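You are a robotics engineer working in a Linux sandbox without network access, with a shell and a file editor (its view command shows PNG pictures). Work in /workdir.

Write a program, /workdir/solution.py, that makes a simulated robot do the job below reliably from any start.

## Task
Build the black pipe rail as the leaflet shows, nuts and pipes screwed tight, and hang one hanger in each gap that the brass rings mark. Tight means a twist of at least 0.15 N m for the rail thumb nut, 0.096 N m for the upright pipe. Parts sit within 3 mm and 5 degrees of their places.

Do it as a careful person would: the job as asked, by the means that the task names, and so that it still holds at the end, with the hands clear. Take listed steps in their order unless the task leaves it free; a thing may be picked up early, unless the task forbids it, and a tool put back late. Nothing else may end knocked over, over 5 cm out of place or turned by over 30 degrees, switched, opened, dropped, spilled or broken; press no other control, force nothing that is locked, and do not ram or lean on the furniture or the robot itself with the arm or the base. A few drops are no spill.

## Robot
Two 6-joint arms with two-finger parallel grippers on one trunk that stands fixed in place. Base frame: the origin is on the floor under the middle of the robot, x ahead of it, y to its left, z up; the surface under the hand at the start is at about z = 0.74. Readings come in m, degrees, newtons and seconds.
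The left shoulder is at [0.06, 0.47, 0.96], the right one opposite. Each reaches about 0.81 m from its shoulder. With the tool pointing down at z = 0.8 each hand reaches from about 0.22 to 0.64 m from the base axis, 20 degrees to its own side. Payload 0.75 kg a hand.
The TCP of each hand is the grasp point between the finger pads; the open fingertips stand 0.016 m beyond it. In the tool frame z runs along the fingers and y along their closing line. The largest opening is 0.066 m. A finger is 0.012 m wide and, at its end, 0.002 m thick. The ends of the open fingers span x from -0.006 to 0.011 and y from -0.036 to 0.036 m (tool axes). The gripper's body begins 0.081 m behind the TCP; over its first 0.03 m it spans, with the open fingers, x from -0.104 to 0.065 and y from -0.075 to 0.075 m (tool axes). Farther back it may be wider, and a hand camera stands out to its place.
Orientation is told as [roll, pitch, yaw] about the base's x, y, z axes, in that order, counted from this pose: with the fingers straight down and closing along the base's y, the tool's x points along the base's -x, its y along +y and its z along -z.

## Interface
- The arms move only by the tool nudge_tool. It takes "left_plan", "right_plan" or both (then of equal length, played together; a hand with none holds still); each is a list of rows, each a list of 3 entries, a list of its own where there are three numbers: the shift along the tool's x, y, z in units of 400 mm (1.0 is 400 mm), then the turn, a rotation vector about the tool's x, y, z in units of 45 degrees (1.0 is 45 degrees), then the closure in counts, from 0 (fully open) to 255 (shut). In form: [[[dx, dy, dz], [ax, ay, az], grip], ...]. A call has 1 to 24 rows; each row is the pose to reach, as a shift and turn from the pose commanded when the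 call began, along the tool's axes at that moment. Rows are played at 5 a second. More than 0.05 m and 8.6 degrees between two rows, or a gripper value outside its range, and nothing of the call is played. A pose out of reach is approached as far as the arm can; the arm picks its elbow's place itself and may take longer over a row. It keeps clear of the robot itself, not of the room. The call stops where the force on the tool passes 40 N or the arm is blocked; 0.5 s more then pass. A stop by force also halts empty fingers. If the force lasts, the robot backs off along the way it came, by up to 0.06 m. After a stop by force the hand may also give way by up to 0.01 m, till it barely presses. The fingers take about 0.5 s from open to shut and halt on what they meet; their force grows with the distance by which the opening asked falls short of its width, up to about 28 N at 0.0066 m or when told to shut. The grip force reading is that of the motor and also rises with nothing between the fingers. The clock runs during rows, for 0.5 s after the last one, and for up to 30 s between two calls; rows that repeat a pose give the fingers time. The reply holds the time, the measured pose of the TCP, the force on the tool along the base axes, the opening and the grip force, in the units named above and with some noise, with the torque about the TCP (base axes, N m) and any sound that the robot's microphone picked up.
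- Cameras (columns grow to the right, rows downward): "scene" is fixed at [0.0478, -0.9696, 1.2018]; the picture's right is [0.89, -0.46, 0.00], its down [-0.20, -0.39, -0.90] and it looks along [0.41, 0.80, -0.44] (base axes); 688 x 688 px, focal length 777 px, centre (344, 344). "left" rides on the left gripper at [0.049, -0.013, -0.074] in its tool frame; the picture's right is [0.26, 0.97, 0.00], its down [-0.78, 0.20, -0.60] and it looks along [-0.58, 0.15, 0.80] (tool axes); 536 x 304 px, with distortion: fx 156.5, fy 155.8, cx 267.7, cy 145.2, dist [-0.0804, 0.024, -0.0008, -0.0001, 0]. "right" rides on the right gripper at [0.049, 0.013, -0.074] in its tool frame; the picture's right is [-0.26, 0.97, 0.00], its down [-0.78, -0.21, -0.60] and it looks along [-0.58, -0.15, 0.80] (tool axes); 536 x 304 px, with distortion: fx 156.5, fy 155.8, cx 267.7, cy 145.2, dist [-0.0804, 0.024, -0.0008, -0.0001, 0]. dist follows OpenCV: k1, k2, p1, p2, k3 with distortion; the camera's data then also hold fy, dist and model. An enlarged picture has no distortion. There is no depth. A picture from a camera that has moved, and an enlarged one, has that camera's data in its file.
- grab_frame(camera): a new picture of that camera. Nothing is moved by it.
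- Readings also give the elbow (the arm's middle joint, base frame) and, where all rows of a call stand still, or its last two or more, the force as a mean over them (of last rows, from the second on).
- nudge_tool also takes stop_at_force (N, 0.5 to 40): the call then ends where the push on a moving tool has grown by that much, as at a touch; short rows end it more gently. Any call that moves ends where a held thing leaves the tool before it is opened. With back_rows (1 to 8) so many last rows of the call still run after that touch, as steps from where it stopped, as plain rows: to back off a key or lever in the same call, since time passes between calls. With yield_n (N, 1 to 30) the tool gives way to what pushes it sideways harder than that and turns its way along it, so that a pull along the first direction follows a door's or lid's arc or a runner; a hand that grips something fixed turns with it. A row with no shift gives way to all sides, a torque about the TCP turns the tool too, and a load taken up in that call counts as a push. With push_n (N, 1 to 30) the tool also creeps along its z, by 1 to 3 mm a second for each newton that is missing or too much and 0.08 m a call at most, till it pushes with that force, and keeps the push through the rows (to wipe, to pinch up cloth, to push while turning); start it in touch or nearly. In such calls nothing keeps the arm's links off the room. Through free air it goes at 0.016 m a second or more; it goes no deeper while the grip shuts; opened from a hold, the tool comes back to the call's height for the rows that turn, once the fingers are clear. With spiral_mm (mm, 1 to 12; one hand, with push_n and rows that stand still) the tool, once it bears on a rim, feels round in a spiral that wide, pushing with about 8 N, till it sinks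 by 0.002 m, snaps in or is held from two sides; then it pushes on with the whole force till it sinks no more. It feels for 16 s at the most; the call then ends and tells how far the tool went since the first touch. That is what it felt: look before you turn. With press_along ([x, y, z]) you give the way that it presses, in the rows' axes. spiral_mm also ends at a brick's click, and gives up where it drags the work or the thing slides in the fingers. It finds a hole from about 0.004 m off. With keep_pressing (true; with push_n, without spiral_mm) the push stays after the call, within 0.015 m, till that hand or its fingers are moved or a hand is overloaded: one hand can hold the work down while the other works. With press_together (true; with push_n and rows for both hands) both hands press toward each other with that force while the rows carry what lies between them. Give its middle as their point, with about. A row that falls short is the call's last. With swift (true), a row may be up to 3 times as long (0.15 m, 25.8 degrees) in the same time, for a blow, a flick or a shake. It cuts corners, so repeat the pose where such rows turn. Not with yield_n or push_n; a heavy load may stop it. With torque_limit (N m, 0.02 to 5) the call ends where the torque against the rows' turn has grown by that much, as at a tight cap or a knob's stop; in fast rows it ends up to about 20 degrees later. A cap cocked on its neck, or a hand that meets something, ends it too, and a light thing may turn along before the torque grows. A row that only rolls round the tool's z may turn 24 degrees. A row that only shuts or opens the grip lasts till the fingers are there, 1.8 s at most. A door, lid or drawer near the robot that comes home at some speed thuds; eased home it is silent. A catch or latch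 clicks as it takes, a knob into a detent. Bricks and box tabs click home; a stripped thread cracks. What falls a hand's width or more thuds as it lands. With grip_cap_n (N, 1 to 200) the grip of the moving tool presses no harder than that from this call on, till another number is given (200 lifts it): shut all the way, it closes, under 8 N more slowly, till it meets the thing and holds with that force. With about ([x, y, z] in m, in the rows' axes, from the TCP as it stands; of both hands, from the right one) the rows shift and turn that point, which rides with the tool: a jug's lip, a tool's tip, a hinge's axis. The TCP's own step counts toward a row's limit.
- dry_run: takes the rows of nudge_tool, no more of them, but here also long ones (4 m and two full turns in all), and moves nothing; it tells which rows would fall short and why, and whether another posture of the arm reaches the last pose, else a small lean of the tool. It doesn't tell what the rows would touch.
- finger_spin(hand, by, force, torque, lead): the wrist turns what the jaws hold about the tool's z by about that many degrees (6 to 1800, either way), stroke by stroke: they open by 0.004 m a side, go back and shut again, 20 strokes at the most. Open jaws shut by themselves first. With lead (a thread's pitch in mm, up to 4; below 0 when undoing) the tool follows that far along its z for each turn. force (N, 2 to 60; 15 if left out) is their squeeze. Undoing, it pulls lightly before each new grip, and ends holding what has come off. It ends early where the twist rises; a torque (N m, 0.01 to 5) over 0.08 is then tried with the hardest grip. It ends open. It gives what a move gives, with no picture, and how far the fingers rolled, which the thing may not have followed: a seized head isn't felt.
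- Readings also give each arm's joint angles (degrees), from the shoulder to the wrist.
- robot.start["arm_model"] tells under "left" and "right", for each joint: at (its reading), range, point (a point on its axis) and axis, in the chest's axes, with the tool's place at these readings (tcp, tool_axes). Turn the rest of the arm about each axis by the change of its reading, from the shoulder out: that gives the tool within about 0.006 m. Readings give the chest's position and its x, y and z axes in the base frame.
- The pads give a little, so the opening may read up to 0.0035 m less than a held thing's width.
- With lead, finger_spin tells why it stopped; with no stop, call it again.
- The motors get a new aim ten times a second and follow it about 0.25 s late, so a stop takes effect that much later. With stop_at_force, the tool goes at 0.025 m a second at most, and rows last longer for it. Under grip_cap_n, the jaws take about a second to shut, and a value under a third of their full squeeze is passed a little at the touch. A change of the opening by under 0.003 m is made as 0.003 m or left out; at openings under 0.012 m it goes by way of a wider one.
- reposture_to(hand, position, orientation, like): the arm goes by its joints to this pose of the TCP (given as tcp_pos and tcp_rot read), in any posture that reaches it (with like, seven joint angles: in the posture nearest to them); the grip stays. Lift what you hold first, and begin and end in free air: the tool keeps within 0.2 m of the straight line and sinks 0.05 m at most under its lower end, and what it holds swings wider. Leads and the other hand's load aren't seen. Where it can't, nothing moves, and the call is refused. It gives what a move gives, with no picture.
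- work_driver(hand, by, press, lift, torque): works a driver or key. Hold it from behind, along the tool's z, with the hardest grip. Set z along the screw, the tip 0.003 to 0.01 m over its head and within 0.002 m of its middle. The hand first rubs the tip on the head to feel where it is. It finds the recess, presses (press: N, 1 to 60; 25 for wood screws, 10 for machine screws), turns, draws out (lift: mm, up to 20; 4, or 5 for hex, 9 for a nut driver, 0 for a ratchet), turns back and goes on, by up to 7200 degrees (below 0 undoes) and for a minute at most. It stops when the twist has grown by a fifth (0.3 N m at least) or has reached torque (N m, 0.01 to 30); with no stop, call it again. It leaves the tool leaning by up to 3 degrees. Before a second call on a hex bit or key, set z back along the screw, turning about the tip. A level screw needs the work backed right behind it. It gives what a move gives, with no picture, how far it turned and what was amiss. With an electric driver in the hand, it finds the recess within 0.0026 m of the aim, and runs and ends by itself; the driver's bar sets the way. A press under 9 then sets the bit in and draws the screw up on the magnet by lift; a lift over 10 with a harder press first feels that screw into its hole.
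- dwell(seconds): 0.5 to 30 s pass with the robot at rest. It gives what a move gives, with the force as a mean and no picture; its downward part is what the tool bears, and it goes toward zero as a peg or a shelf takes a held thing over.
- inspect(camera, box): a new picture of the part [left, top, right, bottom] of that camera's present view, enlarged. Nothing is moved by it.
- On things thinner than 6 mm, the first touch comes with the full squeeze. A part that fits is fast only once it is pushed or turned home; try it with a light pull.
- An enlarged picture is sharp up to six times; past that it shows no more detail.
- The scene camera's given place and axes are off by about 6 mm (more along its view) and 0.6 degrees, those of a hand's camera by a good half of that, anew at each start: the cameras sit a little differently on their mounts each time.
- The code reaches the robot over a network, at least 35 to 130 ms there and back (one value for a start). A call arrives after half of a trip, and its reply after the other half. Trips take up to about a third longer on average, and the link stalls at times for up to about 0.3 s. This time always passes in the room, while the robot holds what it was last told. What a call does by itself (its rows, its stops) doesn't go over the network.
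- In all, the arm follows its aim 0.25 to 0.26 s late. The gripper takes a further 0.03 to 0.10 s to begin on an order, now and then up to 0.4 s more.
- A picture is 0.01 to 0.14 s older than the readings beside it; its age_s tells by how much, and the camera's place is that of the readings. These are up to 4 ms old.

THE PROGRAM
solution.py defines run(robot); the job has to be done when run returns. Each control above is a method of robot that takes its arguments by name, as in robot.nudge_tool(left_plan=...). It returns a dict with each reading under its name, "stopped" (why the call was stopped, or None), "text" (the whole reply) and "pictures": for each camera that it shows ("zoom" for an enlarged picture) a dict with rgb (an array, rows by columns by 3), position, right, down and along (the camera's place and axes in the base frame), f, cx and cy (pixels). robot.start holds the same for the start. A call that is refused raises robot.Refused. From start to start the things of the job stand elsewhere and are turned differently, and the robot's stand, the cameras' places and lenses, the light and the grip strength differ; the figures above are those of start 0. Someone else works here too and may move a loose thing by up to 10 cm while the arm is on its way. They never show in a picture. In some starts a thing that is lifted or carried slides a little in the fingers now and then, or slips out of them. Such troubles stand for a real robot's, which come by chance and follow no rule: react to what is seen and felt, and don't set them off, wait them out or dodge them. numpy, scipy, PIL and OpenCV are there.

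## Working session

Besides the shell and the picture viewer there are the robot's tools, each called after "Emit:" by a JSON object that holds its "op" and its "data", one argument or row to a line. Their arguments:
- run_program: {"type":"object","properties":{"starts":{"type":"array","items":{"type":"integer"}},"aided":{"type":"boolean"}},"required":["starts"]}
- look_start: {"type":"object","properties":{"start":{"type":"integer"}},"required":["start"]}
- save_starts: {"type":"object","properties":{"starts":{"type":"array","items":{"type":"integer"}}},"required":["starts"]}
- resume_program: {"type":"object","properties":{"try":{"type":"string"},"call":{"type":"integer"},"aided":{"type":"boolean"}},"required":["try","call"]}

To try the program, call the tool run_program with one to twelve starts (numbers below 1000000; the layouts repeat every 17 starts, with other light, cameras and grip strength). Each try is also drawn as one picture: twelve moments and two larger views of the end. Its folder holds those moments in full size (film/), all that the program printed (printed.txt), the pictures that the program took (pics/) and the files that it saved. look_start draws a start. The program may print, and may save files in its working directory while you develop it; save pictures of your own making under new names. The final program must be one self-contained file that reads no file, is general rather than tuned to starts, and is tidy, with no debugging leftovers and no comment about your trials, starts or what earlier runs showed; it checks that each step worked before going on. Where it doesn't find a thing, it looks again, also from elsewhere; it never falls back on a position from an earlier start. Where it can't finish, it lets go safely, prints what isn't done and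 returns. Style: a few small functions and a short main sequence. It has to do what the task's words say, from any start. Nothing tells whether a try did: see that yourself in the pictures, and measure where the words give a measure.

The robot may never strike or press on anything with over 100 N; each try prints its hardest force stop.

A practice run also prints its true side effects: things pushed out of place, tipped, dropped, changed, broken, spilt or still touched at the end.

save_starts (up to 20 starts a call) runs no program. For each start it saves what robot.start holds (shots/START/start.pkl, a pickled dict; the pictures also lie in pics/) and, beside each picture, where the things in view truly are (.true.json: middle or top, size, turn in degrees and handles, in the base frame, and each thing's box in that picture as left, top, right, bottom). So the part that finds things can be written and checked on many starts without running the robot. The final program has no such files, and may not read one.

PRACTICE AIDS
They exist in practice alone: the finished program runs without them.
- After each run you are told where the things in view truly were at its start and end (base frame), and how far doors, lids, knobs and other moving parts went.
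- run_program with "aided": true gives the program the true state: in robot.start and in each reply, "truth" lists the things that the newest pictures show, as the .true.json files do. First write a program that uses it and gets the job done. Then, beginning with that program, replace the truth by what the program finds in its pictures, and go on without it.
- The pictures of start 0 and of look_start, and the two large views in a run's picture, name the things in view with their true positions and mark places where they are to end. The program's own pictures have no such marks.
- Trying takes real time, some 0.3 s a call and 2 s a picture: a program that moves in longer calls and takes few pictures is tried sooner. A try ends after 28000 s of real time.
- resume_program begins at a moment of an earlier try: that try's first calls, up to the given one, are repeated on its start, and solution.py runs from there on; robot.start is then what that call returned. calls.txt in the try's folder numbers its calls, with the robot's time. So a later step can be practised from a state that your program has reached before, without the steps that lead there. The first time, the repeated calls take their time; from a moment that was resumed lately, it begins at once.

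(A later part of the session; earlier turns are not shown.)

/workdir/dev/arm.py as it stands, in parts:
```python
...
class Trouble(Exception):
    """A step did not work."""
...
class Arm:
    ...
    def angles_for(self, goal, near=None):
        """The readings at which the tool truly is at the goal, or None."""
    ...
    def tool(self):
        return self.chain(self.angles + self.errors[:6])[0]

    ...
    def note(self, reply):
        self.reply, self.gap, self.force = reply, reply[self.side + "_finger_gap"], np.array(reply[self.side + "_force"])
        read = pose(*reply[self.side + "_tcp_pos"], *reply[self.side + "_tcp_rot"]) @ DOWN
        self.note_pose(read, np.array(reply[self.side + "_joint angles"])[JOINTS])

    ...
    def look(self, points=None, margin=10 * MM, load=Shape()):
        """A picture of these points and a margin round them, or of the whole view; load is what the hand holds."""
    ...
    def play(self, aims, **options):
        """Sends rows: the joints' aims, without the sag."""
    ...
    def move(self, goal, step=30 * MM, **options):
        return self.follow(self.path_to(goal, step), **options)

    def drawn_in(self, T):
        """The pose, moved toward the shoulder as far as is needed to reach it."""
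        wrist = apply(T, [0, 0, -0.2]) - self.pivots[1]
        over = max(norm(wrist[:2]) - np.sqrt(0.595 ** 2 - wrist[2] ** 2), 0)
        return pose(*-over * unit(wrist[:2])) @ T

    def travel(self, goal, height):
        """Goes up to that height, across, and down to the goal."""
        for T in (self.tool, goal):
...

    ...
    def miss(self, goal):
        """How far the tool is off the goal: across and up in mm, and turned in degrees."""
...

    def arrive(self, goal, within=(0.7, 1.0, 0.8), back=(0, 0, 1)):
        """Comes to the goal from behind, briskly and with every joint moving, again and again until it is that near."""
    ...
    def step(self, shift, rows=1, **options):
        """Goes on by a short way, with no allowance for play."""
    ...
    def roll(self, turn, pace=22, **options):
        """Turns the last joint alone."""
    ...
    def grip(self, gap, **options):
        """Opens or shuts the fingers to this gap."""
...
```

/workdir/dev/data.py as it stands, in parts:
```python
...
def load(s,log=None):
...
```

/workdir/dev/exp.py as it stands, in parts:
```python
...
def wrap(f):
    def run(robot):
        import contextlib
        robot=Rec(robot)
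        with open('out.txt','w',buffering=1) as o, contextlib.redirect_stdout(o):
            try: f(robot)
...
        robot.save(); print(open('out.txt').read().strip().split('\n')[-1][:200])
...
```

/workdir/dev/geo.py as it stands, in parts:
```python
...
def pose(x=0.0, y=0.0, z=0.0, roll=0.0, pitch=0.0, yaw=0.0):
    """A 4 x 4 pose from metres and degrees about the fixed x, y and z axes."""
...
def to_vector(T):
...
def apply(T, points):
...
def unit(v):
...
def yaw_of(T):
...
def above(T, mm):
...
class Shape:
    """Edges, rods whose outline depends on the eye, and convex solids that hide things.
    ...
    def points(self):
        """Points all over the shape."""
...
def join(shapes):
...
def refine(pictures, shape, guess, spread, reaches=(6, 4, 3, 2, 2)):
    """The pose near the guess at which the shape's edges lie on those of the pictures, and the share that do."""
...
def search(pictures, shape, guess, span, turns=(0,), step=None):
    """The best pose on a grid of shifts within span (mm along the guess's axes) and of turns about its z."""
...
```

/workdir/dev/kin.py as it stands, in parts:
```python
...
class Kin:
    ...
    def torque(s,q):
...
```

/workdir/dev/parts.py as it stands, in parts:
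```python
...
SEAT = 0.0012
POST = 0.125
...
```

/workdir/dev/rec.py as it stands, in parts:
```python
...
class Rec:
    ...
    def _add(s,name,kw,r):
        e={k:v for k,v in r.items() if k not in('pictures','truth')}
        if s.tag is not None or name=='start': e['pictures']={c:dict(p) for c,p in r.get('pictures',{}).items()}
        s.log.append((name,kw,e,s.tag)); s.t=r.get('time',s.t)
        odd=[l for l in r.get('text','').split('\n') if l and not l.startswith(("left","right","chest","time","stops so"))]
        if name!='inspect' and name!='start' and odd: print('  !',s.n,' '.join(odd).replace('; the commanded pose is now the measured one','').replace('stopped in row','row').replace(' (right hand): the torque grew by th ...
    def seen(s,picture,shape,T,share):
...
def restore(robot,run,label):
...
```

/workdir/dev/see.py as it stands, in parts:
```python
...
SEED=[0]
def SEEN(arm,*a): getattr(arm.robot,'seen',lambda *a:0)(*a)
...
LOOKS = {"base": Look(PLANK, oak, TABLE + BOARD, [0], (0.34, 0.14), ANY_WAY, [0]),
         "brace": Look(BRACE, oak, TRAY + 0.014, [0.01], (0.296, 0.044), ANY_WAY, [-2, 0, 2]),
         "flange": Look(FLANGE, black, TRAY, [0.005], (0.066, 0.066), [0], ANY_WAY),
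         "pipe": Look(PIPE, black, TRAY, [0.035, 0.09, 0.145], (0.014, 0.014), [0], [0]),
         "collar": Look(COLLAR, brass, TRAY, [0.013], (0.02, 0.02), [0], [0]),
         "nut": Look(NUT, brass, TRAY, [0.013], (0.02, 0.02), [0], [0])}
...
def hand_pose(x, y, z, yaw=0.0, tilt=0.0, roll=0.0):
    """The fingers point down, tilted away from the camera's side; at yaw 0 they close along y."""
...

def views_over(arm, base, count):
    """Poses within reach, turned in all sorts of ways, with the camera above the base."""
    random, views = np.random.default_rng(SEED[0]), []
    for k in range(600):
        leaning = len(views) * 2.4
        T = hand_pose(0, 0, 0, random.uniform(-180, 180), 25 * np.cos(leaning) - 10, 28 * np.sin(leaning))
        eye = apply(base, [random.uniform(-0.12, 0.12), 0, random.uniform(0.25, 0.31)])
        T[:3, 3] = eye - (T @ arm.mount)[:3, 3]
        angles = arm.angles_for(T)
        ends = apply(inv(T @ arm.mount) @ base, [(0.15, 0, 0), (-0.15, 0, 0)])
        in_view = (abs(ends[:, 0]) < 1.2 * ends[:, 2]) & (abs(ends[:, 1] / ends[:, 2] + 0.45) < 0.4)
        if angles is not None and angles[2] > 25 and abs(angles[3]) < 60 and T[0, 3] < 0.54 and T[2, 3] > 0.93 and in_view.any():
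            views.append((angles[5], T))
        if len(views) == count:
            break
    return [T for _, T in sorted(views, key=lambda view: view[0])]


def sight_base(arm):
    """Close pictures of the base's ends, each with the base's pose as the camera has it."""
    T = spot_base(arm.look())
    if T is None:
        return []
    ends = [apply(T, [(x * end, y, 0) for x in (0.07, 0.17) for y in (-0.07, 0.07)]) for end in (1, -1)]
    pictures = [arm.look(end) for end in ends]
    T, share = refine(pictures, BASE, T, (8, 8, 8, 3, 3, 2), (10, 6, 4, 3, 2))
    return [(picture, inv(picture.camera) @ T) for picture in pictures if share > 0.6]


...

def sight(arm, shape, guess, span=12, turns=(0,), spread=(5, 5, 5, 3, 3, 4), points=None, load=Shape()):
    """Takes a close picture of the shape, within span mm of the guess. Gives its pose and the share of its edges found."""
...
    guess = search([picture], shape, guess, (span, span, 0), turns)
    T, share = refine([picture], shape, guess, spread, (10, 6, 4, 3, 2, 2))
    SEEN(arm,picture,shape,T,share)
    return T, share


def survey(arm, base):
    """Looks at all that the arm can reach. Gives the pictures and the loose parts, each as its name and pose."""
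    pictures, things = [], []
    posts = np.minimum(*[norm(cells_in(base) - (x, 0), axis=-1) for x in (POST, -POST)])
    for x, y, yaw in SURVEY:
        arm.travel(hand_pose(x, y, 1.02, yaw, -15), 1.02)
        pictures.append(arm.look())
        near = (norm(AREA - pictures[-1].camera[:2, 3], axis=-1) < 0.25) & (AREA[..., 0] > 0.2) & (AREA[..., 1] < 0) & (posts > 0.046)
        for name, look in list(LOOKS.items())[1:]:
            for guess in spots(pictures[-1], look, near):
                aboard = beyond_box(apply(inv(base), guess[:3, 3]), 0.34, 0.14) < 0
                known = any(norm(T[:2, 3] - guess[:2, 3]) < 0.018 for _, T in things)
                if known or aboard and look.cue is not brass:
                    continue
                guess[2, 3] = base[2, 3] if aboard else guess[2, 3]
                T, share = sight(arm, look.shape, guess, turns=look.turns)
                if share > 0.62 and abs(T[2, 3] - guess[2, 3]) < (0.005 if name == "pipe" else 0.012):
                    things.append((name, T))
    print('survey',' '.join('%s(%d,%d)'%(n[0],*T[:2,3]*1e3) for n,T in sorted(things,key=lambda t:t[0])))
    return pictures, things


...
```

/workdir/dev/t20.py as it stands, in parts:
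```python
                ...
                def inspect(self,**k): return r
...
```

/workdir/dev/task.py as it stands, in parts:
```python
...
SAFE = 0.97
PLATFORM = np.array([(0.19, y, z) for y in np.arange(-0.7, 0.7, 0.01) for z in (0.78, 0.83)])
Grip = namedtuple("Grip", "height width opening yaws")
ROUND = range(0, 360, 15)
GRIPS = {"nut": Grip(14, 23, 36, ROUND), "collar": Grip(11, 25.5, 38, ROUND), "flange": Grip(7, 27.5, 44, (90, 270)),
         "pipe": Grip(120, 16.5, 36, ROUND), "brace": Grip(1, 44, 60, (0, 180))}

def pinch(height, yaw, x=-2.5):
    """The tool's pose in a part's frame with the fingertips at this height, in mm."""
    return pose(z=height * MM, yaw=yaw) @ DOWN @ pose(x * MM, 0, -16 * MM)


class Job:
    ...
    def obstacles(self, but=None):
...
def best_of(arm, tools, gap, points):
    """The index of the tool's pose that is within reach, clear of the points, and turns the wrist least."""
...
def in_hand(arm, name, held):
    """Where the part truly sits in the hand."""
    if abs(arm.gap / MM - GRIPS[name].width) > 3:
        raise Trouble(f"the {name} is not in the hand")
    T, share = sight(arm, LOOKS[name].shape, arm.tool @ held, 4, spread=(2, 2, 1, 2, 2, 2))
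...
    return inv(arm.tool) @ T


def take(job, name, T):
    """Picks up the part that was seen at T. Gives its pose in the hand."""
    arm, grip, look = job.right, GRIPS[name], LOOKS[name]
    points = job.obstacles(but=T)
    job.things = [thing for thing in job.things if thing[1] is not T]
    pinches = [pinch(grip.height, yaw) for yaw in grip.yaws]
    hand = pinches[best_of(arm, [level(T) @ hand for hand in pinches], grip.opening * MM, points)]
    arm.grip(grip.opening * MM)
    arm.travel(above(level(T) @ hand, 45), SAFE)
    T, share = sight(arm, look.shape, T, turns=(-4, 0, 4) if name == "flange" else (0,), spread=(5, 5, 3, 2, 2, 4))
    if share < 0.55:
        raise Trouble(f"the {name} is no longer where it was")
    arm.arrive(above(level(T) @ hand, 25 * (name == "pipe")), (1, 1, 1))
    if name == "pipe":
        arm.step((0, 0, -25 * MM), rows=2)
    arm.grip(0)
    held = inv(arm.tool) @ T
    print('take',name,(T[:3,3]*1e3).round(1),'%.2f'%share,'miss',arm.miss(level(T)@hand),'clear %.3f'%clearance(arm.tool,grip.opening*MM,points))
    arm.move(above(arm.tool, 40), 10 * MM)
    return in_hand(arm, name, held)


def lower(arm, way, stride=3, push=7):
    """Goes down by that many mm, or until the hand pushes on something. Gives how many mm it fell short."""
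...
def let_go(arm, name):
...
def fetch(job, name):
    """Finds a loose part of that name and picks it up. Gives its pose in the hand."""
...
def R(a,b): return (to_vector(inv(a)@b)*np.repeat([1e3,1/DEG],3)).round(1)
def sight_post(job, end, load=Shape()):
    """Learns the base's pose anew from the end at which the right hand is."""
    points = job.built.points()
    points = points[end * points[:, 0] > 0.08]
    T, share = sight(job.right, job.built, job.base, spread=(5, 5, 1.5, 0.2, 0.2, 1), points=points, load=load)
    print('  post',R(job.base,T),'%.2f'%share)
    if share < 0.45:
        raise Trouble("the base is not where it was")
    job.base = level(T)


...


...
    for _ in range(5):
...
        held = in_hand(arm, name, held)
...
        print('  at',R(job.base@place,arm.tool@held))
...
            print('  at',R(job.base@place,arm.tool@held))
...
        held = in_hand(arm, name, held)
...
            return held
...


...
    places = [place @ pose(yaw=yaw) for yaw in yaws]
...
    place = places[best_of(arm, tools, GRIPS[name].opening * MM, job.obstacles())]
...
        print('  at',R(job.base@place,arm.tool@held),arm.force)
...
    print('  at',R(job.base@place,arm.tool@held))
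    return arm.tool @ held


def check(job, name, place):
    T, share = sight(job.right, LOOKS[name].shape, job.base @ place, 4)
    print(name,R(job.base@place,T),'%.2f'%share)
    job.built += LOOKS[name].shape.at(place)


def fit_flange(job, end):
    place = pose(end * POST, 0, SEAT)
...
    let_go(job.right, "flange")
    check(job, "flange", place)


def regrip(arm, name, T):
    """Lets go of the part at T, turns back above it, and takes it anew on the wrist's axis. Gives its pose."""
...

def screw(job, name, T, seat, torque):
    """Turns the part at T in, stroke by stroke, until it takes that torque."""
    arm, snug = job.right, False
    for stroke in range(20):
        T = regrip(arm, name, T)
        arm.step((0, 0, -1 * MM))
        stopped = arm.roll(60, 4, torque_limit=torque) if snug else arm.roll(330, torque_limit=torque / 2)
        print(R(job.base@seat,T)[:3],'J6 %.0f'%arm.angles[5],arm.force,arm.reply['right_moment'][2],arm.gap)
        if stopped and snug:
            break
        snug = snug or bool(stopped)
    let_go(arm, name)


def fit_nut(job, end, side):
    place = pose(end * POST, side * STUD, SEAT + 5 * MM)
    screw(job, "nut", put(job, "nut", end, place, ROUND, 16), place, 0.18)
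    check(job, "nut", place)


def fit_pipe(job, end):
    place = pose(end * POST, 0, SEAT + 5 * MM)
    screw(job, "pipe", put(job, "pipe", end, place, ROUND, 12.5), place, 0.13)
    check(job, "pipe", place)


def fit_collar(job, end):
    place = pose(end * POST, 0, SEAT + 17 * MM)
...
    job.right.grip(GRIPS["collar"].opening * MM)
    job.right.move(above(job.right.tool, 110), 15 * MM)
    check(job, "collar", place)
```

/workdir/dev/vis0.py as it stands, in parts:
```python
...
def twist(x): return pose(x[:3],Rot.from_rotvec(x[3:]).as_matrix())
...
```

```bash
cd /workdir/dev; python - <<'E'
s=open('task.py').read()
a=s.index('def put('); b=s.index('def check')
s=s[:a]+'''def height(job, held, place):
    """How many mm the held part is above its place."""
    return (inv(job.base @ place) @ job.right.tool @ held)[2, 3] / MM


def enter(job, name, held, end, place, rim):
    """Brings the held part over the rim that is so many mm above its place, and some way past it. Gives its pose in the hand."""
    arm, shape = job.right, LOOKS[name].shape
    for _ in range(5):
        arm.travel(arm.drawn_in(above(job.base @ place, rim + 25) @ inv(held) @ pose(-0.04)), SAFE)
        held = in_hand(arm, name, held)
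        sight_post(job, end, shape.at(held))
        arm.arrive(above(job.base @ place, rim + 1) @ inv(held))
        print('  at',R(job.base@place,arm.tool@held))
        if lower(arm, 8) > 3:
            print('  at',R(job.base@place,arm.tool@held))
            arm.play([arm.angles + arm.slack] * 2, push_n=8, spiral_mm=4)
            print('  spiral',R(job.base@place,arm.tool@held),arm.force)
        held = in_hand(arm, name, held)
        if height(job, held, place) < rim - 3.5:
            return held
        arm.move(above(arm.tool, 25))
    raise Trouble(f"the {name} does not go in")


def put(job, name, end, place, yaws, rim, lowest=-2):
    """Fetches a part and lowers it over the rim, down to that many mm above its place or onto what stops it. Gives its pose."""
    arm, held = job.right, fetch(job, name)
    places = [place @ pose(yaw=yaw) for yaw in yaws]
    tools = [above(job.base @ T, max(lowest, 0)) @ inv(held) for T in places]
    place = places[best_of(arm, tools, GRIPS[name].opening * MM, job.obstacles())]
    held = enter(job, name, held, end, place, rim)
    if height(job, held, place) > lowest + 30:
        arm.move(above(job.base @ place, lowest + 6) @ inv(held), 8 * MM, stop_at_force=20)
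        print('  at',R(job.base@place,arm.tool@held),arm.force)
    if arm.force[2] < 8:
        lower(arm, height(job, held, place) - lowest)
    print('  at',R(job.base@place,arm.tool@held))
    return arm.tool @ held


'''+s[b:]
s=s.replace('put(job, "flange", fetch(job, "flange"), end, place, (0, 180), 24, 26)','put(job, "flange", end, place, (0, 180), 21)')
s=s.replace('put(job, "nut", fetch(job, "nut"), end, place, ROUND, 18, 16)','put(job, "nut", end, place, ROUND, 16)')
s=s.replace('put(job, "pipe", fetch(job, "pipe"), end, place, ROUND, 16, 17)','put(job, "pipe", end, place, ROUND, 12.5)')
s=s.replace('put(job, "collar", fetch(job, "collar"), end, place, ROUND, 142, 106)','put(job, "collar", end, place, ROUND, 139, 36)')
s=s.replace("print('  inhand',name,(to_vector(inv(arm.tool @ held)@T)*np.repeat([1e3,1/DEG],3)).round(1),'%.2f'%share,arm.gap)","d=R(arm.tool @ held,T); (abs(d).max()>.8 or share<.6) and print('  inhand',name,d,'%.2f'%share,arm.gap)")
open('task.py','w').write(s)
s=open('exp.py').read()
s=s.replace("except Exception: traceback.print_exc(file=o,limit=-4)","except Exception as e: print('EXC',' < '.join(f'{f.name}:{f.lineno}' for f in traceback.extract_tb(e.__traceback__)[:0:-1]),repr(e))")
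open('exp.py','w').write(s)
s=open('rec.py').read()
s=s.replace(".replace('; the commanded pose is now the measured one','')[:140]",".replace('; the commanded pose is now the measured one','').replace('stopped in row','row').replace(' (right hand): the torque grew by the amount asked',' T')[:200]")
open('rec.py','w').write(s)
E
```

```text
(no output)
```

Emit:
{"op": "resume_program", "data": {
  "try": "023_start119",
  "call": 331
}}

```text
start 119: the program ran to its end; ended at 2166 s after 1188 calls; force stops 0; side effects: none; picture: runs/027_start119/film.png
truly, at the start (base frame, m): oak base middle [0.408, -0.157, 0.761], turned -91.0 degrees; pipe flange middle [0.372, -0.4, 0.752], turned -90.0 degrees; brass collar middle [0.436, -0.395, 0.754], turned 93.0 degrees; pipe flange middle [0.372, -0.492, 0.752], turned -90.0 degrees; brass collar middle [0.47, -0.459, 0.754], turned -47.0 degrees; oak brace middle [0.42, -0.564, 0.763], turned 0.0 degrees; top rail middle [0.38, 0.282, 0.763], turned 164.0 degrees; small hanger middle [0.298, 0.15, 0.796], turned -4.0 degrees; small hanger middle [0.332, 0.148, 0.796], turned -4.0 degrees; small hanger middle [0.366, 0.146, 0.796], turned -4.0 degrees; small hanger middle [0.4, 0.143, 0.796], turned -4.0 degrees; small hanger middle [0.434, 0.141, 0.796], turned -4.0 degrees; small hanger middle [0.468, 0.138, 0.796], turned -4.0 degrees; rail thumb nut middle [0.295, -0.381, 0.754], turned -90.0 degrees; rail thumb nut middle [0.275, -0.273, 0.75], turned 144.0 degrees; upright pipe middle [0.535, -0.4, 0.819], turned -90.0 degrees
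truly, at the end (base frame, m): oak base middle [0.373, -0.207, 0.761], turned -153.0 degrees; pipe flange middle [0.484, -0.149, 0.77], turned 27.0 degrees; brass collar middle [0.485, -0.149, 0.789], turned 120.0 degrees; pipe flange middle [0.261, -0.263, 0.77], turned 27.0 degrees; brass collar middle [0.261, -0.264, 0.789], turned -5.0 degrees; oak brace middle [0.42, -0.564, 0.763], turned 0.0 degrees; top rail middle [0.38, 0.282, 0.763], turned 164.0 degrees; small hanger middle [0.298, 0.15, 0.796], turned -4.0 degrees; small hanger middle [0.332, 0.148, 0.796], turned -4.0 degrees; small hanger middle [0.366, 0.146, 0.796], turned -4.0 degrees; small hanger middle [0.4, 0.143, 0.796], turned -4.0 degrees; small hanger middle [0.434, 0.141, 0.796], turned -4.0 degrees; small hanger middle [0.468, 0.138, 0.796], turned -4.0 degrees; rail thumb nut middle [0.249, -0.239, 0.777], turned 165.0 degrees; rail thumb nut middle [0.471, -0.124, 0.777], turned -53.0 degrees; upright pipe middle [0.484, -0.149, 0.842], turned -62.0 degrees
== collars: call 1519 t=2166
```

```bash
cd /workdir; cut -c1-200 runs/027*/out.txt | tr -s ' ' | awk '/== nuts/{f=1} f || NR<22 || !/regrip/'
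```

```text
take nut [ 409.8 -224.9 760.8] 0.81 miss [1.38 0.25 0.49] clear 0.017
 inhand nut [ 1.2 0.5 -0. -0.2 0.6 -0. ] 0.89 0.0227
 post [ 0.3 -0.4 -0.6 0. -0. 0.3] 0.77
 at [-0.3 -0.1 17.7 0. 0.2 -0. ]
 lower 8.0 left -1.3 [0.8 1.4 3. ]
 lower 9.8 left 7.1 [ 0.5 2.1 12.4]
 at [-0.4 1.1 5.1 -0.2 -0.1 -0. ]
 regrip 0.79 [0.2 0. 0.3][-0.6 -0.8 5.8] J6 165 [-1. -1.3 4.1] 0.11 0.0224
 regrip 0.79 [0.4 0. 0.3][-0.5 -0.9 4.6] J6 164 [2.3 0.7 5.8] 0.13 0.0224
 regrip 0.83 [0.8 0. 0.2][-0.4 -1. 3.9] J6 165 [-0.2 -2. 4. ] 0.12 0.0224
 regrip 0.79 [0.8 0.1 0.2][-0.5 -1.5 2.9] J6 164 [-1.6 -2.2 2. ] 0.14 0.0224
 regrip 0.78 [0.3 0.8 0.1][-0.8 -1.5 2.3] J6 165 [-6.2 -7. 5.8] 0.1 0.0224
 regrip 0.75 [0.7 0.5 0.2][-0.9 -1.5 1.2] J6 165 [ 2.1 -1. 5.4] 0.08 0.0224
 regrip 0.76 [0.5 0. 0.2] ! 457 row 12 T
[-0.7 -1.1 0.1] J6 42 [2.3 3.3 4.4] -0.23 0.0208
 regrip 0.76 [0.1 0.9 0.2][-1. -0.9 -0.5] J6 -106 [ 4.3 1.8 -0.8] 0.26 0.0224
 regrip 0.77 [0.3 0.7 0.5] ! 481 row 13 T
[-0.9 -0.7 -0.3] J6 -121 [6.3 5.1 2.7] -0.16 0.0224
nut [-0.7 -0.8 -0.3 -0.3 -0.3 0. ] 0.81
take nut [ 358.3 -246.6 761.4] 0.80 miss [1.7 2.1 0.24] clear 0.019
 inhand nut [ 1.2 0. -0.5 -0.2 -0.2 0. ] 0.92 0.0224
 post [-0.7 0.3 0.1 -0. 0. -0.4] 0.77
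 at [-0.2 -0.3 16.5 0. -0. -0. ]
 lower 8.0 left -0.6 [1.5 0.7 3.3]
 lower 9.6 left 7.3 [ 0.2 -0.3 13.4]
 at [ 0. 0.3 5.3 0.2 -0. -0.1]
[-0.9 -0.1 0.1] J6 43 [2.5 2.5 1.6] -0.2 0.0224
[-4.6 3.1 -0.4] J6 -153 [-7. -4.6 -2.5] -0.13 0.0224
nut [-4.7 3.1 -0.9 -0.1 0.1 0. ] 0.86
take nut [ 294.2 -382.5 743.5] 0.81 miss [1.13 0.07 0.19] clear 0.021
 post [-4.9 2.3 0.4 0. -0. 0.2] 0.83
 at [ 0.1 -0.4 16.8 -0.1 0. 0.1]
 lower 8.0 left -0.6 [1.3 1.3 2.7]
 lower 10.3 left 7.6 [-2.3 -1.4 15.6]
 at [ 0.6 0.2 5.6 -0.1 0.2 0. ]
[-0.3 -0.8 0.5] J6 32 [-0.3 2.3 4. ] -0.15 0.0224
[-8. -3. -0.2] J6 -138 [ 1.6 2. -0.2] -0.08 0.0227
nut [ 1.7 -2.2 -1.4 -0.6 -0.3 -0. ] 0.12
take nut [ 293.3 -511.7 743.4] 0.87 miss [1.02 1.1 0.35] clear 0.014
 post [-8. -1.3 -0.1 -0.1 0. 1. ] 0.79
 at [ 0.2 0.6 16.8 0. -0.1 0.1]
 lower 8.0 left -0.7 [-0.2 1.8 4. ]
 lower 10.1 left 7.2 [-2. -1.5 16.6]
 at [ 0.2 -0.3 5.2 0. -0.3 -0.1]
[-0.7 1.3 0.2] J6 20 [-1.6 -2. -2.4] -0.22 0.0224
[-1. 1. -0.3] J6 -150 [-0.7 0.3 -2.2] -0.21 0.0224
nut [-0.7 0.9 -0.4 -0.2 0. -0. ] 0.79
== nuts: call 1033 t=1463
take pipe [ 534. -403.1 745. ] 0.75 miss [1.16 1.73 0.37] clear 0.026
 inhand pipe [ 1.1 0.4 -1.3 0.3 -0.8 -0. ] 0.59 0.016
 inhand pipe [ 4.6 1. 0.5 0.1 -0.5 0.1] 0.49 0.016
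 post [-0.6 0.3 -0.2 0. -0. -0.2] 0.87
 at [ 0.3 0.1 14.3 -0. -0.1 -0.2]
 lower 8.0 left -1.0 [3.6 2.3 5. ]
 inhand pipe [-4.1 -0.4 -0.6 0. 0.8 -0. ] 0.82 0.016
 lower 7.0 left 6.6 [ 7.2 4.3 11.7]
 at [-0.8 0.3 4.6 0.1 -0.1 -0.1]
 regrip 0.85 [0.5 0.2 0.1][-0.4 -0. 4.9] J6 164 [3.7 2.5 5.2] 0.11 0.016
 regrip 0.87 [0.7 0. 0.2][-0.1 -0. 4. ] J6 165 [ 0.6 -0.7 2.9] 0.14 0.016
 regrip 0.81 [0.3 0.9 0.4][ 0.2 -0.3 2.8] J6 165 [6.7 5.2 9.1] 0.1 0.016
 regrip 0.83 [0.1 0.3 0.2][ 0.2 -0.3 1.6] J6 165 [2.3 1.7 2.4] 0.23 0.0163
 regrip 0.78 [0.8 0.2 0.3] ! 1131 row 2 T
[ 0. -0.3 0.9] J6 -152 [-6.7 -4.2 -2. ] -0.16 0.0163
 regrip 0.83 [0.3 0.5 0.2][-0.1 -0.2 1.1] J6 -106 [6.8 4.4 6.3] 0.25 0.016
 regrip 0.82 [0.7 0.5 0.2][-0.1 -0.1 0.9] J6 -104 [10.4 6. 8.2] 0.23 0.016
 regrip 0.82 [0.6 0.7 0.3][-0.3 -0.1 0.7] J6 -105 [-2.7 -1. 3.5] 0.23 0.016
 regrip 0.82 [0.6 1.1 0.3][-0.3 -0. 1. ] J6 -106 [4.9 3.2 6.1] 0.26 0.016
 regrip 0.84 [0.2 0.1 0.4][-0.3 0. 1.2] J6 -105 [-4.8 -3.8 0.2] 0.27 0.016
 regrip 0.86 [0.7 0.4 0.1][-0.4 -0.2 1.2] J6 -105 [8.9 6. 6.7] 0.25 0.016
 regrip 0.84 [0.8 1.2 0.1][-0.4 -0. 0.9] J6 -105 [-6.7 -5.5 0.1] 0.25 0.016
 regrip 0.83 [0.6 1. 0.3][-0.4 -0. 0.8] J6 -105 [5.2 2.9 7.6] 0.25 0.016
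 regrip 0.83 [0.7 0.7 0.2][-0.3 -0.2 0.8] J6 -105 [ 0.7 -0.6 5.1] 0.25 0.016
 regrip 0.85 [0.5 0.6 0.2][-0.4 -0.2 1.2] J6 -105 [-0.5 -0.8 2. ] 0.21 0.016
 regrip 0.83 [0.3 0.5 0.1][-0.4 -0. 1.3] J6 -105 [-3.6 -2.2 3.4] 0.29 0.016
 regrip 0.86 [0.4 0.5 0.3][-0.4 -0.1 1.1] J6 -105 [2.1 0.4 7.1] 0.29 0.016
 regrip 0.85 [0.4 0.3 0.2][-0.5 -0.2 1.1] J6 -106 [ 0.5 -0.5 4.8] 0.27 0.016
 regrip 0.84 [0.4 0.4 0.2][-0.6 -0.1 0.7] J6 -105 [7.6 6.4 8.3] 0.24 0.016
 regrip 0.86 [0.4 0.5 0.1][-0.6 -0. 0.8] J6 -104 [-0.6 -0.6 2.8] 0.24 0.016
pipe [-1. -0.5 0.8 -0.1 0.1 -0. ] 0.78
take pipe [ 533.6 -493.3 744.9] 0.72 miss [1.04 0.81 0.29] clear 0.096
 inhand pipe [-0.2 0. -0.9 -0.2 -0.4 0. ] 0.55 0.016
 inhand pipe [ 5.6 -0. 0.8 0. -1.9 -0. ] 0.70 0.016
 post [-1.2 0.1 0.7 0. 0.1 -0. ] 0.82
 at [-0.9 0.2 13.3 0.1 0.2 0.2]
 lower 8.0 left 0.3 [-0.4 0.6 7. ]
 at [-1.1 0.7 4.9 0.1 0.3 0.2]
 regrip 0.86 [0.3 0.2 0.3][0.5 0.1 5.3] J6 165 [ 1.5 2.4 -0.1] 0.06 0.016
 regrip 0.87 [0.4 0.9 0.2][ 1. -0.4 4.2] J6 165 [-2. -0.4 3.5] 0.07 0.016
 regrip 0.86 [0.3 0.4 0.2][ 0.8 -1. 2.9] J6 165 [1. 2. 0.3] 0.05 0.016
 regrip 0.85 [0.6 0.6 0.3] ! 1424 row 9 T
[ 1. -0.9 1.6] J6 -0 [1.2 2.3 1.4] -0.13 0.0163
 regrip 0.83 [0.5 0.3 0.3] ! 1436 row 15 T
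[ 0.9 -1.6 1.1] J6 -115 [1.2 1.3 2.3] -0.18 0.016
pipe [-0.5 -2. 1.2 -0. 0.1 -0. ] 0.81
== pipes: call 1440 t=2065
take collar [ 434.6 -397.5 743.4] 0.85 miss [1.53 1.21 0.27] clear 0.028
 inhand collar [ 0.4 -1.5 -0. -0.2 -0.1 -0.1] 0.92 0.024
 post [-0.5 -1.1 -0. -0. 0.1 0.4] 0.87
 at [ 0.8 0.3 141.3 0.1 -0.1 0.1]
 lower 8.0 left 0.1 [3.2 3.2 3.5]
 at [-0.2 -0.4 41.8 0. -0.1 0.1] [1.5 1.3 3.6]
 lower 5.8 left 1.3 [ 2.7 2.8 13. ]
 at [ 0.9 -0.1 37.3 0.1 -0.5 0.1]
collar [ 0.4 -0.4 -0. -0.1 -0.1 0. ] 0.68
take collar [ 468.3 -461.9 743.5] 0.88 miss [0.51 0.25 0.18] clear 0.064
 post [ 0.4 0.2 0.1 -0.1 -0. 0.1] 0.86
 at [ 0.2 0.2 139. -0.1 -0. -0.1]
 lower 8.0 left -1.5 [0.1 0.7 2.6]
 at [-0.8 0.1 40.1 0.1 0.2 -0.1] [0.2 1.7 2.7]
 lower 4.1 left 0.9 [-0.5 0.6 11.9]
 at [-0.3 0.2 36.9 0.1 0.1 -0.2]
collar [-0.6 -0.1 0.1 -0.1 -0.2 -0. ] 0.67
== collars: call 1519 t=2166
```

```bash
cd /workdir/dev
awk '$2==52' ../runs/027_start119/fits.txt | head -5;  awk '$2==52' ../runs/027_start119/fits.txt | tail -11 | head -5; W=400 C=4 python fs.py 027_start119 $(awk '$2==52{print $1}' ../runs/027_start119/fits.txt | head -4)
```

```text
1040 52 [ 534.  -403.1  745. ] 0.75
1048 52 [ 526.9 -404.4  778.2] 0.59
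1053 52 [ 512.3 -127.4  798.9] 0.49
1065 52 [ 484.5 -151.5  771.6] 0.82
1071 52 [ 485.5 -151.4  771.5] 0.85
1343 52 [ 485.2 -152.   767.4] 0.78
1349 52 [ 533.6 -493.3  744.9] 0.72
1358 52 [ 526.8 -492.8  777.2] 0.55
1363 52 [ 296.3 -231.2  802.4] 0.70
1377 52 [ 259.6 -263.1  772.1] 0.78
```

View /workdir/tmp/a.png

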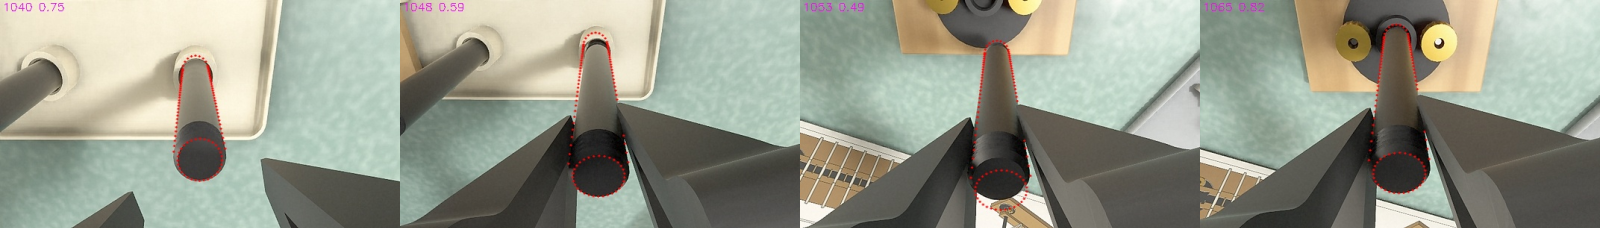

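```bash
cd /workdir; cat > solution.py <<'E'
import sys; sys.path.insert(0,'/workdir/dev')
from exp import wrap, say
from rec import keep, restore
from task import *
@wrap
def run(robot):
    job=restore(robot,'023_start119','nut1'); a=job.right; a.note(robot.start)
    place=pose(POST,STUD,SEAT+5*MM); T=job.base@place
    def yaw():
        r=robot.inspect(camera='scene',box=[0,0,688,688]); return [t['yaw'] for t in r.get('truth',[]) if 'nut' in t['name'] and t['centre'][0]>.45]
    def M(): return a.reply['right_moment'][2]
    for h,x in ((15,0),(15,-3),(4,0),(4,-3),(15,0)):
        a.grip(.036); Y=yaw_of(job.base)+90+24
        a.move(pose(*T[:3,3],yaw=Y+8)@pinch(40,0,0)); free=[]
        for k in range(4): a.roll(2); free.append(M())
        T,s=sight(a,NUT,T,8,spread=(1,1,2,.5,.5,.1))
        G=pose(*T[:3,3],yaw=Y)@pinch(h,0,x)
        a.arrive(above(G,max(15-h,0)))
        if h<15: lower(a,15-h)
        print('grip',h,x,a.miss(G).round(1),a.grip(0),a.reply['right_finger_force'],'free',free,yaw()); p=a.tool; out=[]
        for k in range(8):
            a.roll(6); w=inv(p)@a.tool; out.append('%.2f(%.1f,%.1f)'%(M(),w[0,3]*1e3,w[1,3]*1e3))
            if norm(w[:2,3])>.004: break
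        print(' '.join(out),yaw()); print([robot.dwell(seconds=1)['right_moment'][2] for _ in range(3)])
        a.grip(.036); a.move(above(a.tool,30))
E
```

```text
(no output)
```

Emit:
{"op": "resume_program", "data": {
  "try": "023_start119",
  "call": 466,
  "aided": true
}}

```text
start 119: the program ran to its end; ended at 762 s after 144 calls; force stops 0; side effects: none; picture: runs/028_start119/film.png
truly, at the start (base frame, m): oak base middle [0.408, -0.157, 0.761], turned -91.0 degrees; pipe flange middle [0.372, -0.4, 0.752], turned -90.0 degrees; brass collar middle [0.436, -0.395, 0.754], turned 93.0 degrees; pipe flange middle [0.372, -0.492, 0.752], turned -90.0 degrees; brass collar middle [0.47, -0.459, 0.754], turned -47.0 degrees; oak brace middle [0.42, -0.564, 0.763], turned 0.0 degrees; top rail middle [0.38, 0.282, 0.763], turned 164.0 degrees; small hanger middle [0.298, 0.15, 0.796], turned -4.0 degrees; small hanger middle [0.332, 0.148, 0.796], turned -4.0 degrees; small hanger middle [0.366, 0.146, 0.796], turned -4.0 degrees; small hanger middle [0.4, 0.143, 0.796], turned -4.0 degrees; small hanger middle [0.434, 0.141, 0.796], turned -4.0 degrees; small hanger middle [0.468, 0.138, 0.796], turned -4.0 degrees; rail thumb nut middle [0.295, -0.381, 0.754], turned -90.0 degrees; rail thumb nut middle [0.275, -0.273, 0.75], turned 144.0 degrees; upright pipe middle [0.535, -0.4, 0.819], turned -90.0 degrees
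truly, at the end (base frame, m): oak base middle [0.382, -0.207, 0.761], turned -155.0 degrees; pipe flange middle [0.496, -0.154, 0.77], turned 25.0 degrees; brass collar middle [0.436, -0.395, 0.754], turned 93.0 degrees; pipe flange middle [0.268, -0.259, 0.77], turned 25.0 degrees; brass collar middle [0.47, -0.459, 0.754], turned -47.0 degrees; oak brace middle [0.42, -0.564, 0.763], turned 0.0 degrees; top rail middle [0.38, 0.282, 0.763], turned 164.0 degrees; small hanger middle [0.298, 0.15, 0.796], turned -4.0 degrees; small hanger middle [0.332, 0.148, 0.796], turned -4.0 degrees; small hanger middle [0.366, 0.146, 0.796], turned -4.0 degrees; small hanger middle [0.4, 0.143, 0.796], turned -4.0 degrees; small hanger middle [0.434, 0.141, 0.796], turned -4.0 degrees; small hanger middle [0.468, 0.138, 0.796], turned -4.0 degrees; rail thumb nut middle [0.295, -0.381, 0.754], turned -90.0 degrees; rail thumb nut middle [0.484, -0.13, 0.777], turned -70.0 degrees; upright pipe middle [0.535, -0.4, 0.819], turned -90.0 degrees
[0.18, 0.15, 0.15]
```

```bash
cd /workdir; cut -c1-200 runs/028*/out.txt
```

```text
grip 15 0 [0.6 0.3 0.3] 0.023 24.9 free [0.15, 0.1, 0.09, 0.1] [-37.0]
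0.16(0.0,0.0) 0.21(-0.8,-0.1) 0.27(-0.4,0.0) 0.33(0.5,0.1) 0.35(1.2,0.5) 0.30(1.7,1.2) 0.19(2.1,2.0) 0.26(2.5,3.4) [-49.0]
[0.17, 0.17, 0.16]
grip 15 -3 [0.5 0.1 0.2] 0.0227 25.2 free [0.07, 0.02, 0.11, 0.11] [-49.0]
0.30(-1.2,-0.5) 0.29(-1.7,-0.8) 0.23(-2.5,-1.4) 0.19(-2.9,-2.0) 0.32(-3.0,-2.0) 0.36(-3.3,-3.1) [-54.0]
[0.24, 0.24, 0.23]
  lower 11.0 left -1.0 [1.6 0.3 2.5]
grip 4 0 [1.  1.6 0.5] 0.0224 25.0 free [0.08, 0.1, 0.12, 0.06] [-54.0]
0.32(-0.4,-0.2) 0.33(-1.3,-0.2) 0.28(-2.2,-0.4) 0.19(-2.4,-1.0) 0.16(-2.0,-1.2) 0.31(-2.1,-1.4) 0.37(-1.9,-1.6) 0.27(-1.3,-1.9) [-61.0]
[0.14, 0.11, 0.14]
  lower 11.0 left -2.2 [-2.1 -2.2  2.2]
grip 4 -3 [0.5 2.2 0.2] 0.0224 25.6 free [0.07, 0.09, 0.08, 0.11] [-61.0]
0.22(0.0,-0.4) 0.33(-0.4,-0.7) 0.31(-0.9,-1.4) 0.30(-1.2,-1.6) 0.23(-1.3,-1.7) 0.22(-1.2,-2.0) 0.32(-1.4,-2.2) 0.31(-1.1,-2.5) [-66.0]
[0.24, 0.25, 0.26]
grip 15 0 [0.4 0.8 0.3] 0.023 25.4 free [0.11, 0.09, 0.11, 0.1] [-66.0]
0.16(-0.4,-0.0) 0.23(-0.4,-0.0) 0.25(0.3,0.1) 0.36(1.1,0.4) 0.25(1.9,1.0) 0.18(2.9,2.2) 0.26(3.4,3.0) [-70.0]
[0.18, 0.15, 0.15]
```

```bash
cd /workdir/dev
python - <<'E'
s=open('see.py').read()
a=s.index('def sight(arm'); b=s.index('def survey')
s=s[:a]+'''def fit(picture, shape, guess, span, turns=(0,), spread=(5, 5, 5, 3, 3, 4), pivot=None):
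    """The shape's pose within span mm of the guess and the share of its edges found. Span, turns and spread go by the pivot's axes."""
    inner = np.eye(4) if pivot is None else inv(pivot) @ guess
    T = search([picture], shape.at(inner), guess @ inv(inner), (span, span, 0), turns)
    T, share = refine([picture], shape.at(inner), T, spread, (10, 6, 4, 3, 2, 2))
    return T @ inner, share


def sight(arm, shape, guess, span=12, points=None, load=Shape(), **options):
    """Takes a close picture of the shape, or of these points of it, and fits it there."""
    picture = arm.look(apply(guess, shape.points() if points is None else points), (span + 3) * MM, load)
    T, share = fit(picture, shape, guess, span, **options)
    SEEN(arm,picture,shape,T,share)
    return T, share


'''+s[b:]
open('see.py','w').write(s)
s=open('arm.py').read()
s=s.replace('''self.reply, self.gap, self.force = reply, reply[self.side + "_finger_gap"], np.array(reply[self.side + "_force"])''','''self.reply, self.gap = reply, reply[self.side + "_finger_gap"]
        self.force, self.twist = np.array(reply[self.side + "_force"]), reply[self.side + "_moment"][2]''')
open('arm.py','w').write(s)
s=open('task.py').read()
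s=s.replace('''Grip = namedtuple("Grip", "height width opening yaws")''','''Grip = namedtuple("Grip", "height aside width opening yaws")''')
a=s.index('GRIPS = '); b=s.index('def pinch')
s=s[:a]+'''GRIPS = {"nut": Grip(14, -2.5, 23, 36, ROUND), "collar": Grip(12, -2.5, 24.5, 38, ROUND),
         "flange": Grip(7, -2.5, 27.5, 44, (90, 270)), "pipe": Grip(120, -2.5, 16.5, 36, ROUND),
         "brace": Grip(0, 10, 43.5, 60, (0, 180))}


'''+s[b:]
s=s.replace("def pinch(height, yaw, x=-2.5):","def pinch(height, yaw, aside):").replace("pose(x * MM, 0, -16 * MM)","pose(aside * MM, 0, -16 * MM)")
s=s.replace("pinch(grip.height, yaw) for","pinch(grip.height, yaw, grip.aside) for")
s=s.replace('''T, share = sight(arm, LOOKS[name].shape, arm.tool @ held, 4, spread=(2, 2, 1, 2, 2, 2))''','''T, share = sight(arm, LOOKS[name].shape, arm.tool @ held, 3, turns=np.arange(-4, 4.1, 0.5), spread=(2, 2, 1, 0.5, 0.5, 2),
                     pivot=arm.tool @ pose(z=12 * MM, roll=90))''')
s=s.replace('''    return in_hand(arm, name, held)


def lower''','''    if abs(arm.gap / MM - grip.width) > 3:
        raise Trouble(f"the {name} is not in the hand")
    return held


def lower''')
s=s.replace("@ inv(held) @ pose(-0.04)), SAFE)","@ inv(held) @ pose(-0.04, 0.04)), SAFE)")
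s=s.replace('''    points = points[end * points[:, 0] > 0.08]
''','''    points = points[(end or -np.sign(job.right.tool[:3, 0] @ job.base[:3, 0])) * points[:, 0] > 0.08]
''')
a=s.index('def screw'); b=s.index('def fit_nut')
s=s[:a]+'''def wring(arm):
    """Turns on in small steps until the slipping fingers walk off. Gives the second highest twist."""
    start, twists = arm.tool[:2, 3], []
    while len(twists) < 2 or len(twists) < 8 and norm(arm.tool[:2, 3] - start) < 2 * MM:
        arm.roll(6)
        twists.append(arm.twist)
    print(twists,end='')
    return sorted(twists)[-2]


def screw(job, name, T, seat, torque):
    """Turns the part at T in, stroke by stroke, until it takes well over that torque."""
    arm, running, peaks = job.right, [], [0]
    for _ in range(20):
        T = regrip(arm, name, T)
        arm.step((0, 0, -1 * MM))
        if peaks[-1] > 0.04 or arm.roll(290, 13, torque_limit=0.06):
            peaks.append(wring(arm) - np.median(running or [0.12]))
        else:
            running.append(arm.twist)
        print(R(job.base@seat,T)[:3],'J6 %.0f'%arm.angles[5],arm.twist,'%.2f'%peaks[-1])
        if sum(peak > 1.3 * torque for peak in peaks) > 1 or sum(peak > torque for peak in peaks) > 3:
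            return let_go(arm, name)
    raise Trouble(f"the {name} does not get tight")


'''+s[b:]
s=s.replace("place, 0.18)","place, 0.15)").replace("place, 0.13)","place, 0.096)")
s=s.replace('''place = pose(end * POST, 0, SEAT + 5 * MM)
    screw(job, "pipe", put(job, "pipe", end, place, ROUND, 12.5)''','''place = pose(end * POST, 0, SEAT + 6 * MM)
    screw(job, "pipe", put(job, "pipe", end, place, ROUND, 11)''')
s=s.replace("ROUND, 139, 36)","ROUND, 139, 41)")
s+='''

def fit_brace(job):
    place = pose(z=SEAT + 37 * MM)
    put(job, "brace", 0, place, (0, 180), 119)
    job.right.grip(GRIPS["brace"].opening * MM)
    job.right.move(above(job.right.tool, 150), 15 * MM)
    check(job, "brace", place)
'''
open('task.py','w').write(s)
s=open('see.py').read()
a=s.index('def views_over'); b=s.index('def sight_base')
s=s[:a]+'''def views_over(arm, base, count, aside=0.0, lean=25):
    """Poses within reach, turned in all sorts of ways, with the camera above the base or that far toward the shoulder."""
    random, views = np.random.default_rng(SEED[0]), []
    for _ in range(4000):
        leaning = len(views) * 2.4 + random.normal() * 10 * aside
        T = hand_pose(0, 0, 0, random.uniform(-180, 180), lean * np.cos(leaning) - 10, 1.1 * lean * np.sin(leaning))
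        eye = apply(base, [random.uniform(-0.12, 0.12), 0, random.uniform(0.25, 0.31)])
        eye[:2] += random.uniform(0.5, 1) * aside * unit(arm.pivots[0, :2] - eye[:2])
        T[:3, 3] = eye - (T @ arm.mount)[:3, 3]
        ends = apply(inv(T @ arm.mount) @ base, [(0.15, 0, 0), (-0.15, 0, 0)])
        in_view = (abs(ends[:, 0]) < 1.2 * ends[:, 2]) & (abs(ends[:, 1] / ends[:, 2] + 0.45) < 0.4)
        angles = arm.angles_for(T) if in_view.any() and T[0, 3] < 0.54 and T[2, 3] > 0.94 else None
        if angles is not None and angles[2] > 25 and abs(angles[3]) < 60:
            views.append((angles[5], T))
        if len(views) == count:
            break
    return [T for _, T in sorted(views, key=lambda view: view[0])]


'''+s[b:]
open('see.py','w').write(s)
E
cat > t24.py <<'E'
from task import *
import pickle,time
np.set_printoptions(precision=2,suppress=True,linewidth=170)
job=pickle.load(open('../runs/027_start119/state_collars.pkl','rb')); l=job.left; print(job.base[:3,3],yaw_of(job.base),l.limits.tolist())
t=time.time()
for T in views_over(l,job.base,8,.25,40): print(T[:3,3],T[:3,2],l.angles_for(T).round())
print(time.time()-t)
E
python t24.py
```

```text
[ 0.37 -0.21  0.76] 26.897533973053942 [[-175.0, 175.0], [-104.0, 70.0], [2.0, 178.0], [-175.0, 175.0], [-105.0, 126.0], [-175.0, 175.0]]
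[ 0.24 -0.08  1.  ] [ 0.   -0.73 -0.69] [  67.   20.   86.   31.   34. -169.]
[ 0.3  -0.08  0.95] [ 0.39 -0.66 -0.65] [  68.   24.   92.  -27.   15. -141.]
[ 0.3  -0.09  1.01] [ 0.04 -0.55 -0.84] [ 63.  31.  61.  14.  58. -71.]
[ 0.39 -0.1   0.98] [ 0.21 -0.47 -0.86] [ 59.  47.  38.   4.  64. -32.]
[ 0.25 -0.11  0.97] [ 0.29 -0.42 -0.86] [ 75.  34.  62. -12.  55.   0.]
[ 0.32 -0.08  0.98] [-0.32 -0.65 -0.69] [53. 39. 58. 45. 66. 48.]
[ 0.37 -0.06  0.99] [-0.44 -0.59 -0.68] [46. 53. 31. 46. 88. 52.]
[0.28 0.02 0.96] [-0.51 -0.57 -0.64] [46. 28. 84. 53. 73. 69.]
0.06324005126953125
```

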